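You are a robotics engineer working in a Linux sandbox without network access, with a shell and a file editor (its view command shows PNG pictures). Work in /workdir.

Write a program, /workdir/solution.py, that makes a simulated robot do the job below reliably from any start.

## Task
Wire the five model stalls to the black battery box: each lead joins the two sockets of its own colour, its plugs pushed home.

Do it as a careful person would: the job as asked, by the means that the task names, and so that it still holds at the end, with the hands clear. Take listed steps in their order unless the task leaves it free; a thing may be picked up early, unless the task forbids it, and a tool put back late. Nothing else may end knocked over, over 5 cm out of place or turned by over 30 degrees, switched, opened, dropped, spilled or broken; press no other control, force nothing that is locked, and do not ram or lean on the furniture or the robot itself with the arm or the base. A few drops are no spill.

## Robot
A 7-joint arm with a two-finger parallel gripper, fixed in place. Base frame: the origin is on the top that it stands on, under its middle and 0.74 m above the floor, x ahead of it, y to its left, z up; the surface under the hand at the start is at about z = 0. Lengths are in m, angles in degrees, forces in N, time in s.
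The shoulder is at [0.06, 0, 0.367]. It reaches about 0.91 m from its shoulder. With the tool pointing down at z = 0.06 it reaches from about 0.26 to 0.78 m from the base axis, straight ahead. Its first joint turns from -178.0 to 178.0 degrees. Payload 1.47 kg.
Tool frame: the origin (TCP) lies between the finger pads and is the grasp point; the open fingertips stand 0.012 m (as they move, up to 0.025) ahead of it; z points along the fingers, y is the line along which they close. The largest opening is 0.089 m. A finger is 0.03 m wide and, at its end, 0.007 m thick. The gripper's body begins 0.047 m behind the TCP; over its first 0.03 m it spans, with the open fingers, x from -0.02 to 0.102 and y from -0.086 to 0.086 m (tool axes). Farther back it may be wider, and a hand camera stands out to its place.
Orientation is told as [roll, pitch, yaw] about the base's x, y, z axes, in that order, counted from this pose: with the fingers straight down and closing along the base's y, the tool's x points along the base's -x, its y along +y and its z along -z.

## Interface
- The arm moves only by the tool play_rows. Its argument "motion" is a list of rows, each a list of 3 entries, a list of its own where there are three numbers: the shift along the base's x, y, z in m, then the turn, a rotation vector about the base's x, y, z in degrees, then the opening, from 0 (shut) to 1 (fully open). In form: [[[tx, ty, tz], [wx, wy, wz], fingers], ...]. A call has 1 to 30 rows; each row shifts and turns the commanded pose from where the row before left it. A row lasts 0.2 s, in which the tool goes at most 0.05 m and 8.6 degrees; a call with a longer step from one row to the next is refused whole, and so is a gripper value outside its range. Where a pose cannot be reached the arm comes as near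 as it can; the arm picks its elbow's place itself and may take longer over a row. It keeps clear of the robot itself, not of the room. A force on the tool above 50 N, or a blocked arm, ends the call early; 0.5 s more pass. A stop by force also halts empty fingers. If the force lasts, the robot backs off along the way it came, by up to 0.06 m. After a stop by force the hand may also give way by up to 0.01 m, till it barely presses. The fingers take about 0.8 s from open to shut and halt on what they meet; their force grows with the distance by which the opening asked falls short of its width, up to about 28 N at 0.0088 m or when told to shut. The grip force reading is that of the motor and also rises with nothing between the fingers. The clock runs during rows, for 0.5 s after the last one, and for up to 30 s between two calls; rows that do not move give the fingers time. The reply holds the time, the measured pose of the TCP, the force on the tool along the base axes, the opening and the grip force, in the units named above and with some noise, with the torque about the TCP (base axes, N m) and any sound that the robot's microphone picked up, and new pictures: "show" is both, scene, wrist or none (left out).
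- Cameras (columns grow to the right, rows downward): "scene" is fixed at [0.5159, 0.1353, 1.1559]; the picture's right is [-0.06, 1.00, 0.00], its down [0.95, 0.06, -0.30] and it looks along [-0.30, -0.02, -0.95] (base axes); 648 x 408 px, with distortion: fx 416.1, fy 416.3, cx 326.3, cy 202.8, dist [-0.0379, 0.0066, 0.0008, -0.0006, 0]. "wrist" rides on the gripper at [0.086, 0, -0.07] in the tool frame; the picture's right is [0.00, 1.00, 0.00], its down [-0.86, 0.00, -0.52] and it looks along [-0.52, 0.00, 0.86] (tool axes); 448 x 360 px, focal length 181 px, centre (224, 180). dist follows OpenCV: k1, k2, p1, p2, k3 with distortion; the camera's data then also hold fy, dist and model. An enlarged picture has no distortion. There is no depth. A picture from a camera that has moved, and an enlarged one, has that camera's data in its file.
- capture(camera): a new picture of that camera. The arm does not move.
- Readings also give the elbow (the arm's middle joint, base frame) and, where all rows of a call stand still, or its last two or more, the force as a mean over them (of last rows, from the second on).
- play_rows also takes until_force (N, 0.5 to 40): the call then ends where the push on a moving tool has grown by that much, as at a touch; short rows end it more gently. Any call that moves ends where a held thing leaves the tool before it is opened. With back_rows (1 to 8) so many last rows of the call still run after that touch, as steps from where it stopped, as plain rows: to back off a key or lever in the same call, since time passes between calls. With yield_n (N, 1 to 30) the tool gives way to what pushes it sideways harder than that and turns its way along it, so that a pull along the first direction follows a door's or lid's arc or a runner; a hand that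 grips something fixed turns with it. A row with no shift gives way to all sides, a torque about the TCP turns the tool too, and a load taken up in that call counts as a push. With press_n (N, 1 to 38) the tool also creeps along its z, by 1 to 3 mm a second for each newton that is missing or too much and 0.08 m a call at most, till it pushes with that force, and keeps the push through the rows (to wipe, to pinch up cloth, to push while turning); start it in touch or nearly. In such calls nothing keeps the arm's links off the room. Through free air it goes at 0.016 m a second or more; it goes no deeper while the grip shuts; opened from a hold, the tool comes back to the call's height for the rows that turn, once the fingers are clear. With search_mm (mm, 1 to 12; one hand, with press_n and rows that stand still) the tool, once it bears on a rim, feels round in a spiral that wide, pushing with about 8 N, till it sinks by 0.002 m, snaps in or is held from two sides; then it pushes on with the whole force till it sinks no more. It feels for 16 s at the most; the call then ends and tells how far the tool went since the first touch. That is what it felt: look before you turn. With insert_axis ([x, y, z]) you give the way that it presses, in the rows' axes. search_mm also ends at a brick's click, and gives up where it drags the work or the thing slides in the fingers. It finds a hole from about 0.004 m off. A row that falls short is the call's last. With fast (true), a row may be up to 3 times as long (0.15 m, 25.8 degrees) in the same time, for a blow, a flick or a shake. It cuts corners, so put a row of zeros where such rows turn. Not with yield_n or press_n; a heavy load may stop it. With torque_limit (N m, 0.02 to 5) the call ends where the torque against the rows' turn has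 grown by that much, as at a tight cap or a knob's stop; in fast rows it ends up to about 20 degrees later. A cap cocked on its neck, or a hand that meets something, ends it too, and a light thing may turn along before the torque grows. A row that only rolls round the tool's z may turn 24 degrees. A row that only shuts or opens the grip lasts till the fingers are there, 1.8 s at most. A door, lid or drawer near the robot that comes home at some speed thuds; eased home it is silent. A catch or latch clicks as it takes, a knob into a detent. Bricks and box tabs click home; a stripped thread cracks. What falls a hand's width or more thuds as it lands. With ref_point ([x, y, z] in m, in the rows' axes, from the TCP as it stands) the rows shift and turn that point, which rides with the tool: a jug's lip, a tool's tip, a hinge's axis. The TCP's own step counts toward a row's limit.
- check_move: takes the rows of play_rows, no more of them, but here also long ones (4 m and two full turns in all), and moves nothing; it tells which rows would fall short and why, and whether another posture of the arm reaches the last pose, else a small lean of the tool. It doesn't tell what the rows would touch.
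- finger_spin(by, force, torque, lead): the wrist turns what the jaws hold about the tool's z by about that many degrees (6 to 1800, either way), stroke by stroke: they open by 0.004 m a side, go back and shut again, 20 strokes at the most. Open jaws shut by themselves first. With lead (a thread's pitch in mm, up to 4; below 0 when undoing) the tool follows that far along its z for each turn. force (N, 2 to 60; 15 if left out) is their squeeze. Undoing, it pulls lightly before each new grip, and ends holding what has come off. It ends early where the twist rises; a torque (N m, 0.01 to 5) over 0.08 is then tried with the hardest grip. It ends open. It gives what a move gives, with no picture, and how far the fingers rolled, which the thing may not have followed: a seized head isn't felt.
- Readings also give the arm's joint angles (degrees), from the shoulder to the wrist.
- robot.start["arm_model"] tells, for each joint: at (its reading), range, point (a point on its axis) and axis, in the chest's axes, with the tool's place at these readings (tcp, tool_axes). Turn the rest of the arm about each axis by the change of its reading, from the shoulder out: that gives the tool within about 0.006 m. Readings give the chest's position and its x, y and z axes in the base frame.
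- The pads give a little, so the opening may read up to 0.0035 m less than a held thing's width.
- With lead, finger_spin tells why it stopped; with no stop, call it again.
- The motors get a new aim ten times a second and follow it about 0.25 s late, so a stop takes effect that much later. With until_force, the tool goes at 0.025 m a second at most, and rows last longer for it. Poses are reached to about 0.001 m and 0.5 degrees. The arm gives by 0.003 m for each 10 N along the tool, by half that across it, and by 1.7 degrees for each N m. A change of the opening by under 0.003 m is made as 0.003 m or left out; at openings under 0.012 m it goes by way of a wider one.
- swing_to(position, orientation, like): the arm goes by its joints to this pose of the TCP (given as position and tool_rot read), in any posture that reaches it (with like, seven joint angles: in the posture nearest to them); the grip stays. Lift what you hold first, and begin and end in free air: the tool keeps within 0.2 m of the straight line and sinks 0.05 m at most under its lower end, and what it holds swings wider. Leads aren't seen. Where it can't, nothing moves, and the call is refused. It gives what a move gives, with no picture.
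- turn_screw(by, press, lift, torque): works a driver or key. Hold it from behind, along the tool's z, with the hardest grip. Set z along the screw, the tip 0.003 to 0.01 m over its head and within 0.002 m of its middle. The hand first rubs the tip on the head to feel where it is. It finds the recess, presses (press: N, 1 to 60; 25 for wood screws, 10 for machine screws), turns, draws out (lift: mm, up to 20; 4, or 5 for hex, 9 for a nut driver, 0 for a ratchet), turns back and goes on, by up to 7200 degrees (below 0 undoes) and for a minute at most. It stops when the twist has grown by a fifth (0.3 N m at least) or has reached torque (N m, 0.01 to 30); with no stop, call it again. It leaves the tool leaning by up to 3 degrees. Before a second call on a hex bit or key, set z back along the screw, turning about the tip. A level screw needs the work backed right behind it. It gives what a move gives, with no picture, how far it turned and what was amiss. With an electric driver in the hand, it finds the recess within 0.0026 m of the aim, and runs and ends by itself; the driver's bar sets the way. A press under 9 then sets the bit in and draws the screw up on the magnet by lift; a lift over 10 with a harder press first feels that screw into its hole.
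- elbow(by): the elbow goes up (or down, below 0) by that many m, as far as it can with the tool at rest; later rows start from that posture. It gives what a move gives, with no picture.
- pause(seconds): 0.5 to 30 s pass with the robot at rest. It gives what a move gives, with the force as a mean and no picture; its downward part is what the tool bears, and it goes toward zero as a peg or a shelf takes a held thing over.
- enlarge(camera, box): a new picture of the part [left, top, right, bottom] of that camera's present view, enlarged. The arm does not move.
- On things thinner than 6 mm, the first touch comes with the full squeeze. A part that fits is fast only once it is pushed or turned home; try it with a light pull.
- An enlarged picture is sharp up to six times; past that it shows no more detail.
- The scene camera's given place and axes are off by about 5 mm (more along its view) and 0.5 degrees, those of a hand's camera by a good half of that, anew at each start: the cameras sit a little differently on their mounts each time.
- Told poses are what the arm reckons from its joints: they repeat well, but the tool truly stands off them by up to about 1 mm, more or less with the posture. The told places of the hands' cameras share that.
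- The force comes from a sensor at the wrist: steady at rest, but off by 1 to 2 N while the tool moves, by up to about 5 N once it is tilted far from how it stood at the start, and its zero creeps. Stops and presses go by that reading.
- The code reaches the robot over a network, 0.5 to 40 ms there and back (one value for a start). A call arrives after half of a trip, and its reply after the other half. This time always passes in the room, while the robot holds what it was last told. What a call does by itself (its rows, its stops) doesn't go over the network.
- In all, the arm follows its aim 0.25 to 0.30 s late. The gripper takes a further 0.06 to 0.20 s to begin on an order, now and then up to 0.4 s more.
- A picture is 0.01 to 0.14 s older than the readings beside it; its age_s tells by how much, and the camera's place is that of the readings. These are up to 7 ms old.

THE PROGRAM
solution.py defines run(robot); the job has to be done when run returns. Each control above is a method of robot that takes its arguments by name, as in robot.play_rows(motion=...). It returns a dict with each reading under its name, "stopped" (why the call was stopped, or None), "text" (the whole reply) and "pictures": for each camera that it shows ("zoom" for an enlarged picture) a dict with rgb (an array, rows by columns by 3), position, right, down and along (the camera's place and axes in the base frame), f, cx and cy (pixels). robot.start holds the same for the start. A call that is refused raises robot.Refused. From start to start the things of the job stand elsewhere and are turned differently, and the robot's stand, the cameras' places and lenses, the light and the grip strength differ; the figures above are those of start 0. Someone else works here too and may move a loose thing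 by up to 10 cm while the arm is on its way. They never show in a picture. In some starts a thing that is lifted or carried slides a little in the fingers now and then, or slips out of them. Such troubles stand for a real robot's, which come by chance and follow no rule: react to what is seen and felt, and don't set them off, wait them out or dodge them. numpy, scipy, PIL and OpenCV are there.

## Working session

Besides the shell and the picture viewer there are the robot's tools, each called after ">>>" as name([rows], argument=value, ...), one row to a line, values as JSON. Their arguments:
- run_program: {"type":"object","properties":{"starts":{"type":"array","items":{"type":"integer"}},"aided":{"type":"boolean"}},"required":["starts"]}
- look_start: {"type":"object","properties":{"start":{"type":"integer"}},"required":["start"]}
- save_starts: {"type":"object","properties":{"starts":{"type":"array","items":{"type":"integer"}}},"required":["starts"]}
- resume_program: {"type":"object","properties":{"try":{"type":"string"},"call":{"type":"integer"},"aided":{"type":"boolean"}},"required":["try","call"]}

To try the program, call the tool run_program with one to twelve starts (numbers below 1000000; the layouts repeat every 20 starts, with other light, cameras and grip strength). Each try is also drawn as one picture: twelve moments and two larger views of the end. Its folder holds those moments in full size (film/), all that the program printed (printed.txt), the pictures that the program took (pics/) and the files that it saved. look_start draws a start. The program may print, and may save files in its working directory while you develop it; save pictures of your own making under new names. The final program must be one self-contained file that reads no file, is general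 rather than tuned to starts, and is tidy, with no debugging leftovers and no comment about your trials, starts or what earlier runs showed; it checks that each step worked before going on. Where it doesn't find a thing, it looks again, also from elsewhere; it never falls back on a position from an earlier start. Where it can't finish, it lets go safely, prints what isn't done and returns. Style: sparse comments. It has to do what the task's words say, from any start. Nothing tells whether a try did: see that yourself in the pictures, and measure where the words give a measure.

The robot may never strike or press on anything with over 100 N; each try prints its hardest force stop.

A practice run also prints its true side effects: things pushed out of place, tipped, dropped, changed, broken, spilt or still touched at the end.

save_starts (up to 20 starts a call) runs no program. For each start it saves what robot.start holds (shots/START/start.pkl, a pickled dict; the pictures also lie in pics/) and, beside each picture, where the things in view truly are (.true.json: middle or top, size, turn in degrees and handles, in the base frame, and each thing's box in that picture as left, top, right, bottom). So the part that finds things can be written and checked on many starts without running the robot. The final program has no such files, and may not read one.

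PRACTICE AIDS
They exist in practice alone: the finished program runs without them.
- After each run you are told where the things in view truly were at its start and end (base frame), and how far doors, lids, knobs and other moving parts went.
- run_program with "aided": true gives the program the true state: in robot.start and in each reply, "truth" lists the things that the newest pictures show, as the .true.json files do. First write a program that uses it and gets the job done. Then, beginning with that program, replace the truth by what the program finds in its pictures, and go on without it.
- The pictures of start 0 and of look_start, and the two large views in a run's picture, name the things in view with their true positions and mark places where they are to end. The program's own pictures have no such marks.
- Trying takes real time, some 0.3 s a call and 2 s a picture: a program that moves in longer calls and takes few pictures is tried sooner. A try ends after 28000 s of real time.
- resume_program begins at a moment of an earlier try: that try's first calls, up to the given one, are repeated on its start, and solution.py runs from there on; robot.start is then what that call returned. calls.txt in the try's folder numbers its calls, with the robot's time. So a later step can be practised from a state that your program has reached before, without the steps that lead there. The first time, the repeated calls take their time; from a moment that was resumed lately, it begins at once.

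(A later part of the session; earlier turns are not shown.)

```bash
cd /workdir; for s in 7 4 15 1 11 13; do echo "--- $s"; python3 lg.py 024_start$s | sed 's/ plug//g; s/lies out of fingers. reach/UNREACH/; s/is not to be made out in fingers/DOUBT/; s/\/0\.[0-9]*T/T/g; s/ p18:[-0-9.]*s p21:[-0-9.]*s/ ok/; s/  */ /g' | awk '{k=$1;sub(/^[0-9]+:/,"",k); if($0~/UNREACH$/ && p==k){next}; p=($0~/UNREACH/)?k:""; print}' | cut -c1-260; done
```

```text
--- 7
0:white [3, 5] 29.5 at(0.20,0.30,0.020)a30 s-3/0.78 h29 h29P h31 c-4.0 ok =>T0.9T-0
1:white [5] 92.4 at(0.31,0.32,0.020)a90 s0/0.74 h89 h91 PIV-5 h16 h16 h16 c-2.8 c-2.8 c-2.7 c-1.7 c-2.9 c-3.2 p18:-4.8 p25:-15.4s p21:-16.1s =>T-1.1T0
2:yellow [1, 8] 206.7 at(0.20,-0.17,0.020)a30 s-4/0.92 h29 h30 h29 c-5.6 ok =>T0.6T-0
3:yellow [8] 280.5 at(0.30,-0.18,0.020)a100 s8/0.95 h94 h96[e2,+2] PIV-5 h20 h19 h19 !sweep 42 15 0.6 h19 !sweep 42 12 0.7 h19 !sweep 220 30 0.3 h20 c-3.9 ok =>T0.5T0
4:red [2, 9] 403.9 at(0.20,0.37,0.020)a30 s-4/0.94 h30 h31 h29 !sweep -90 15 -0.6 h28 !sweep 42 30 -0.6 h28 !sweep 220 21 -0.9 h28[e3,-2] c-5.8 ok =>T-0.3T-0
5:red [9] 493.9 at(0.31,0.30,0.020)a90 s0/0.92 h90 h92 PIV-4 h16[e2,-1] h16 h17 c-2.2 c-0.9 c-0.9 c-1.2 c-1.4 c-3.6 p18:-5.6 p25:-11.7 p32:-19.6s p21:-19.8s =>T-11.5T0
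6:green [4, 7] 613.8 at(0.20,-0.21,0.020)a30 s0/0.98 h29 h29 h30 c-2.9 c-2.8 c-1.3 c-2.9 c-1.9 c-3.0 c-2.5 c-1.4 c-3.2 p18:-5.7 p25:-5.7 p32:-8.2 p32:-12.6 =>F0.1TOUT h30P[e12,+19] h30P[e12,+19] !green DOUBT
7:green [4, 7] 748.6 at(0.27,0.33,0.025)a96 s-3/0.68 h93P[e25,+32] h93P[e27,-48] !green DOUBT
8:green [4, 7] 876.4 at(0.29,0.32,0.020)a30 s-1/0.95 o17 h29 h29 h28 c-2.1 c-2.5 c-0.9 c-2.7 c-2.8 c-3.2 p18:-9.1 p25:-8.9 p32:-10.1 p32:-12.2 =>F0.8T5 h28P[e8,-8] h20F[e10,+0] h23[e9,+4] c-4.6 p18:-4.7 p25:-4.8 p32:-5.8 p32:-6.7 =>F5.1TOUT h17[e9,+2] h17[e10,
9:blue [0, 6] 1100.5 at(0.19,0.46,0.020)a30 s-4/0.94 h29 h29 h29P !sweep 152 30 -0.5 h29P !sweep 140 21 -0.6 h29P !sweep 318 30 -0.5 h30[e2,-1] c-4.4 p18:-6.1 p25:-10.5s p21:-10.5s =>T-0.3T-0
10:blue [6] 1194.5 at(0.32,-0.21,0.020)a100 s1/0.92 h100 h101 PIV-4 h18 h18 h18 c-4.8 ok =>T0.9T0 !gone white 5 !FINAL white3:1 white5:0 red2:-0 red9:0 yellow1:-0 yellow8:0 green4:OUT green7:OUT blue0:-0 blue6:0 cpu 47
--- 4
0:yellow [1, 8] 31.3 at(0.16,-0.19,0.020)a30 s-7/0.72 h29 h30 h31 c-1.5 c-6.0 ok =>T-0.3T-0
1:yellow [8] 102.4 at(0.27,-0.18,0.020)a110 s3/0.93 h110 h111 PIV-2 h15[e2,-0] h14[e2,+1] h15 c-3.1 p18:-6.2 p25:-13.5 =>F-3.7T5 h8F h8 h9 !sweep -100 30 -0.0 h8 c-0.1 c-3.6 ok =>T0.2T0
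2:white [3, 5] 224.6 at(0.21,0.26,0.020)a30 s-3/0.9 h29 h29P h29 c-4.9 ok =>T-0.2T-0
3:white [5] 292.3 at(0.38,0.28,0.020)a90 s1/0.85 h89 h90 PIV-4 h14 h13 h13 !sweep 146 30 -0.1 h13 c-4.1 ok =>T1.3T0
4:red [2, 9] 403.9 at(0.20,0.34,0.020)a30 s-3/0.95 h30 h30 h30P !sweep -95 15 -1.4 h30P !sweep -108 15 -1.4 h30P !sweep 75 24 -1.2 h30P c-4.1 p18:-8.9 p25:-10.9s p21:-13.0s =>T-1.3T-0
5:red [9] 503.7 at(0.35,0.27,0.020)a90 s0/0.93 h90 h90P PIV-4 h14 h14 h14 c-4.3 ok =>T-1.8T0
6:green [4, 7] 606.9 at(0.18,-0.31,0.020)a30 s0/0.98 h29 h32 h31 h29 !sweep -75 12 -1.4 h31 c-6.7 ok =>T0.4T1
7:green [7] 688.3 at(0.36,0.29,0.020)a90 s2/0.95 h91 h91 PIV-4 h15 h15 h15 c-5.1 ok =>T-2.4T0
8:blue [0, 6] 786.3 at(0.20,0.42,0.020)a30 s-6/0.96 h30 h30 h29 c-1.5 c-1.6 c-1.5 c-1.7 c-1.2 c-1.5 c-6.5 ok =>T-0.8T1
9:blue [6] 878.1 !blue UNREACH
11:blue [6] 886.9 !blue UNREACH !FINAL white3:-0 white5:0 red2:-0 red9:0 yellow1:-0 yellow8:1 green4:1 green7:0 blue0:1 blue6:OUT cpu 39
14:blue [6] 910.8 !blue UNREACH !FINAL white3:-0 white5:0 red2:-0 red9:0 yellow1:-0 yellow8:1 green4:1 green7:0 blue0:1 blue6:OUT cpu 44
17:blue [6] 939.2 !blue UNREACH !FINAL white3:-0 white5:0 red2:-0 red9:0 yellow1:-0 yellow8:1 green4:1 green7:0 blue0:1 blue6:OUT cpu 50
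--- 15
0:yellow [1, 8] 29.6 at(0.24,-0.25,0.020)a30 s-5/0.95 h29 h29 h28 c-3.0 c-4.3 p18:-5.7 p25:-10.5s p21:-10.6s =>T0.0T-0
1:yellow [8] 93.7 at(0.34,-0.32,0.020)a90 s4/0.91 h91F[e2,+2] h91 PIV-5 h16 h16 h15 !sweep 55 15 0.9 h15 !sweep 48 12 0.4 h15 !sweep 232 30 0.2 h16 c-3.0 ok =>T0.9T0
2:white [3, 5] 210.5 at(0.21,0.26,0.020)a30 s-4/0.95 h29 h29 h29P c-0.1 c-3.5 ok =>T0.5T-0
3:white [5] 280.9 at(0.30,0.28,0.020)a90 s2/0.89 h90 h92[e3,+2] PIV-5 h16 h16 h16 c-2.1 c-2.2 c-2.2 c-3.2 p18:-5.1 p25:-6.8 p32:-10.8 p32:-20.7 =>F-10.6TOUT h16P[e20,-27] h16P[e20,-27] !white DOUBT
4:white [5] 440.9 at(0.22,0.34,0.035)a84 s10/0.91 h73F[e4,+4] h73[e3,+4] PIV-8 h5F h5 h5 !sweep 146 30 -1.1 h5 c-3.1 p18:-6.4 p25:-13.0s p21:-12.9s =>T0.5T0
5:red [2, 9] 556.9 at(0.21,0.29,0.020)a30 s-2/0.95 h30 h31 h31P !sweep -110 15 -0.5 h31P !sweep -110 15 -0.5 h31P !sweep 65 30 -0.5 h31P c-6.5 ok =>T-0.5T-0
6:red [9] 651.0 at(0.31,0.22,0.020)a100 s2/0.94 h100 h101 PIV-4 h16 h16 h16 c-3.6 ok =>T0.4T0
7:green [4, 7] 751.1 at(0.23,-0.33,0.020)a30 s-2/0.98 h29 !LOST MODEL h30 h29 c-3.8 ok =>T-0.6T-0
8:green [7] 822.9 at(0.31,0.26,0.020)a90 s2/0.95 h90 h92[e3,+2] PIV-4 h17 h17 h17 c-5.3 ok =>T0.1T0
9:blue [0, 6] 920.6 at(0.21,0.37,0.020)a30 s-3/0.96 h29 h30 h18F[e6,-11] !sweep 109 15 -2.9 h23[e4,-7] c-1.4 c-1.3 c-1.6 c-1.5 c-1.5 c-1.7 c-1.9 c-5.9 ok =>T-1.4T1
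10:blue [6] 1020.6 !blue UNREACH
12:blue [6] 1031.5 !blue UNREACH !FINAL white3:-0 white5:0 red2:-0 red9:0 yellow1:-0 yellow8:0 green4:-0 green7:0 blue0:1 blue6:OUT cpu 44
15:blue [6] 1056.9 !blue UNREACH !FINAL white3:-0 white5:0 red2:-0 red9:0 yellow1:-0 yellow8:0 green4:-0 green7:0 blue0:1 blue6:OUT cpu 46
18:blue [6] 1080.3 !blue UNREACH !FINAL white3:-0 white5:0 red2:-0 red9:0 yellow1:-0 yellow8:0 green4:-0 green7:0 blue0:1 blue6:OUT cpu 49
--- 1
0:yellow [1, 8] 31.8 at(0.20,-0.11,0.020)a30 s-5/0.91 h29 h28 h30 c-5.8 ok =>T-0.0T-0
1:yellow [8] 102.7 at(0.30,-0.12,0.020)a100 s8/0.91 h94 h95 PIV-3 h12F h13 h13 c-2.4 c-2.3 c-2.6 c-3.1 p18:-6.1 p25:-8.5 p32:-11.0 p32:-20.9 =>F-15.7T6 h13P[e16,-12] h13P[e17,-12] !yellow DOUBT
2:yellow [8] 254.0 at(0.35,-0.10,0.020)a90 s11/0.96 !there is no room round yellow
3:yellow [8] 278.2 at(0.35,-0.10,0.020)a90 s10/0.95 !there is no room round yellow
4:white [3, 5] 305.2 at(0.21,0.36,0.020)a30 s-4/0.88 h29 h29 h29P c-4.8 ok =>T0.1T-0
5:white [5] 370.8 at(0.29,0.41,0.020)a90 s2/0.84 h89 h93[e2,+1] PIV-5 h16 h17 h16[e3,+1] c-2.2 c-2.6 c0.1 c-0.2 c-2.6 c-2.8 c0.2 c-3.2 p18:-4.8 p25:-8.8s p21:-8.8s =>T1.9T1
6:red [2, 9] 501.2 at(0.21,0.39,0.020)a30 s-3/0.93 h30 h29 h27 c-1.3 c-4.4 ok =>T-0.6T-0
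7:red [9] 578.3 at(0.28,0.32,0.020)a90 s1/0.92 h91 h92 PIV-6 h11 h11 h12 c-6.1 ok =>T0.1T0
8:green [4, 7] 680.8 at(0.19,-0.19,0.020)a30 s-1/0.98 h30 !LOST MODEL h31[e3,-4] h32 h33 h33 h33P !sweep 162 30 -0.9 h33P !sweep 160 30 -0.8 h33P c-5.8 ok =>T-0.5T-0
9:green [7] 799.2 at(0.32,0.48,0.020)a90 s12/0.96 h78P[e3,-5] h84F PIV-6 h14 h13 h14 !sweep -65 30 -0.5 h14 !sweep -72 30 -0.9 h15 !sweep 111 30 -1.0 h14 c-5.4 ok =>T0.1T1
10:blue [0, 6] 927.1 at(0.21,0.47,0.020)a30 s-4/0.94 h29 h28 h28P !sweep -125 30 -0.8 h28P c-3.5 ok =>T-0.9T-0
11:blue [6] 1008.2 at(0.29,-0.12,0.020)a110 s0/0.91 h110 h111 PIV-4 h16 h16 h16P !sweep 51 21 0.2 h17 !sweep 48 18 -0.5 h17P !sweep 228 30 -0.4 h17P c-4.0 p18:-8.4 p25:-11.6s p21:-17.8s =>T-4.0T0 !FINAL white3:-0 white5:1 red2:-0 red9:0 yellow1:-0 yellow8:OUT 
12:yellow [8] 1140.4 !yellow UNREACH
14:yellow [8] 1154.2 !yellow UNREACH !FINAL white3:-0 white5:1 red2:-0 red9:0 yellow1:-0 yellow8:OUT green4:-0 green7:1 blue0:-0 blue6:0 cpu 53
17:yellow [8] 1184.0 !yellow UNREACH !FINAL white3:-0 white5:1 red2:-0 red9:0 yellow1:-0 yellow8:OUT green4:-0 green7:1 blue0:-0 blue6:0 cpu 59
--- 11
0:yellow [1, 8] 31.7 at(0.18,-0.16,0.020)a30 s-4/0.96 h29 h34[e3,-3] h35[e2,-2] h35 c-5.1 p18:-6.9 p25:-11.1s p21:-11.0s =>T-0.2T-0
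1:yellow [8] 110.0 at(0.29,-0.17,0.020)a90 s5/0.95 h86 h89 PIV-5 h16 h15 h15 c-1.3 c-1.4 c0.2 c-1.8 c0.0 c-2.6 c-0.5 c-1.1 c-3.7 p18:-5.9 p25:-11.5s p21:-19.0s =>T-10.3T0
2:white [3, 5] 239.5 at(0.16,0.31,0.020)a30 s-2/0.91 h29 h37F h37P h37P[e3,+5] c-3.7 ok =>T0.4T-0
3:white [5] 320.2 at(0.29,0.34,0.020)a90 s2/0.89 h89 h95[e2,+1] PIV-6 h15 h15 h16 c-5.3 ok =>T0.4T0
4:red [2, 9] 429.4 at(0.16,0.39,0.020)a30 s-3/0.95 h30 h31[e3,-3] h31[e3,-3] c-1.4 c-4.6 ok =>T-0.9T-0
5:red [9] 506.5 at(0.28,0.31,0.020)a90 s1/0.94 h91 h93 PIV-4 h13 h13 h13 c-1.4 c-1.9 c-1.7 c-1.8 c-0.8 c-2.0 c-2.6 c-1.0 c-2.7 c-0.8 c-2.9 c-1.5 =>F9.3T9 h16 h16 h16 c-3.1 p18:-4.6 p25:-10.2s p21:-14.3s =>T0.2T0
6:green [4, 7] 673.1 at(0.17,-0.20,0.020)a30 s0/0.98 h29 h33[e2,-1] h33 h33P c-5.1 ok =>T-0.6T-0
7:green [7] 755.5 at(0.26,0.35,0.020)a90 s2/0.94 h90 h95 PIV-4 h17 h17 h18 !sweep 69 30 -0.5 h18 c-4.8 ok =>T0.1T0
8:blue [0, 6] 863.5 at(0.16,0.47,0.020)a30 s-3/0.95 h30 h29 h29P !sweep 140 21 0.7 h29P !blue DOUBT
9:blue [0, 6] 962.8 at(0.30,-0.14,0.030)a36 #631HARD #632HARD !hand was stopped over blue
10:blue [0, 6] 986.0 at(0.29,-0.13,0.020)a110 s5/0.66 !there is no room round blue !FINAL white3:-0 white5:0 red2:-0 red9:0 yellow1:1 yellow8:1 green4:-0 green7:0 blue0:OUT blue6:OUT cpu 42
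11:blue [0, 6] 1018.9 at(0.29,-0.13,0.020)a110 s5/0.66 h105P[e20,-5] !LOST MODEL h105P[e20,-5] !blue DOUBT
12:blue [0, 6] 1150.7 at(0.30,-0.13,0.020)a100 s3/0.9 h101 !LOST MODEL h108F PIV-4 h26 h27 !hand was stopped over socket !FINAL white3:-0 white5:0 red2:-0 red9:0 yellow1:1 yellow8:1 green4:-0 green7:0 blue0:OUT blue6:OUT cpu 51
--- 13
0:red [2, 9] 47.1 !red UNREACH
3:white [3, 5] 66.4 !white UNREACH
4:white [3, 5] 74.1 !no loose white is to be seen
5:white [3, 5] 122.2 !white UNREACH
6:yellow [1, 8] 128.4 at(0.21,0.30,0.020)a30 s7/0.75 h30[e7,-7] h31[e102,-89] h35[e60,-86] !arm finds no way with yellow
7:yellow [1, 8] 210.3 at(0.21,-0.17,0.020)a30 s-7/0.9 h30 h29 h28 c-4.1 ok =>T0.0T-0
8:yellow [8] 319.3 at(0.35,-0.22,0.020)a90 s3/0.93 o9 !fingers missed yellow
9:yellow [8] 350.1 at(0.35,-0.22,0.020)a100 s4/0.9 h100 h101 PIV-2 h25F h26 h26 c-3.6 ok =>T0.8T0
10:green [4, 7] 448.3 at(0.21,-0.25,0.020)a30 s-3/0.95 h29 h31 h32 !sweep 13 30 -0.9 h33 !sweep -82 30 -0.3 h33P !sweep 65 30 -0.8 h33P !green DOUBT
11:green [4, 7] 566.0 at(0.28,0.30,0.024)a30 s11/0.88 h29 h28 h29 c-2.3 c-2.1 c-2.4 c-0.1 c-2.5 c-3.5 p18:-4.9 p25:-10.0s p21:-9.7s =>T0.4T1
12:green [7] 699.4 at(0.28,0.31,0.020)a90 s1/0.93 h90 h91 PIV-6 h14 h14 h14 c-5.5 ok =>T0.7T0
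13:blue [0, 6] 801.4 at(0.21,0.42,0.020)a30 s-2/0.93 h30 h29 h28 c-3.5 ok =>T-1.5T-0
14:blue [6] 870.3 !blue UNREACH
16:blue [6] 880.3 !blue UNREACH !FINAL white3:OUT white5:OUT red2:OUT red9:OUT yellow1:-0 yellow8:0 green4:1 green7:0 blue0:-0 blue6:OUT cpu 42
17:white [3, 5] 894.3 !no loose white is to be seen
18:white [3, 5] 951.0 !white UNREACH
19:white [3, 5] 957.5 !no loose white is to be seen
20:red [2, 9] 1001.6 at(0.21,0.34,0.020)a30 s-1/0.92 h30 h31 h28[e2,-2] c-3.0 c-0.7 c-3.7 ok =>T-0.6T1
21:red [9] 1081.1 at(0.30,0.27,0.020)a100 s1/0.9 h100 h102 PIV-8 h19 h19 h19 c-4.3 ok =>T1.5T0
22:blue [6] 1188.2 !blue UNREACH
24:blue [6] 1201.4 !blue UNREACH !FINAL white3:OUT white5:OUT red2:1 red9:0 yellow1:-0 yellow8:0 green4:1 green7:0 blue0:-0 blue6:OUT cpu 55
28:white [3, 5] 1228.9 !no loose white is to be seen !FINAL white3:OUT white5:OUT red2:1 red9:0 yellow1:-0 yellow8:0 green4:1 green7:0 blue0:-0 blue6:OUT cpu 61
```

```bash
cd /workdir; ls; wc -l src/*.py
```

```text
base.py
build.py
cu.py
devlib.py
e1.py
e2.py
e3.py
ed.py
exp1.py
exp2.py
exp3.py
exp4.py
exp5.py
exp6.py
exp7.py
exp8.py
exp9.py
fin.py
geo.py
hd.py
ins.py
ins2.py
lg.py
mont.py
order.txt
ov.py
pics
piv.py
rep.py
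runs
sh.py
shots
sim
solution.py
src
src_v1
src_v2
src_v3
src_v4
src_v5
start0
t1.py
t10.py
t11.py
t12.py
t13.py
t14.py
t15.py
t16.py
t17.py
t18.py
t19.py
t2.py
t20.py
t21.py
t22.py
t23.py
t24.py
t25.py
t3.py
t4.py
t5.py
t6.py
t7.py
t8.py
t9.py
t_col.py
t_kin.py
topview.py
tr.py
v
   95 src/arm.py
   75 src/dev.py
  795 src/job.py
  115 src/kin.py
  198 src/plug.py
  206 src/see.py
  132 src/world.py
 1616 total
```

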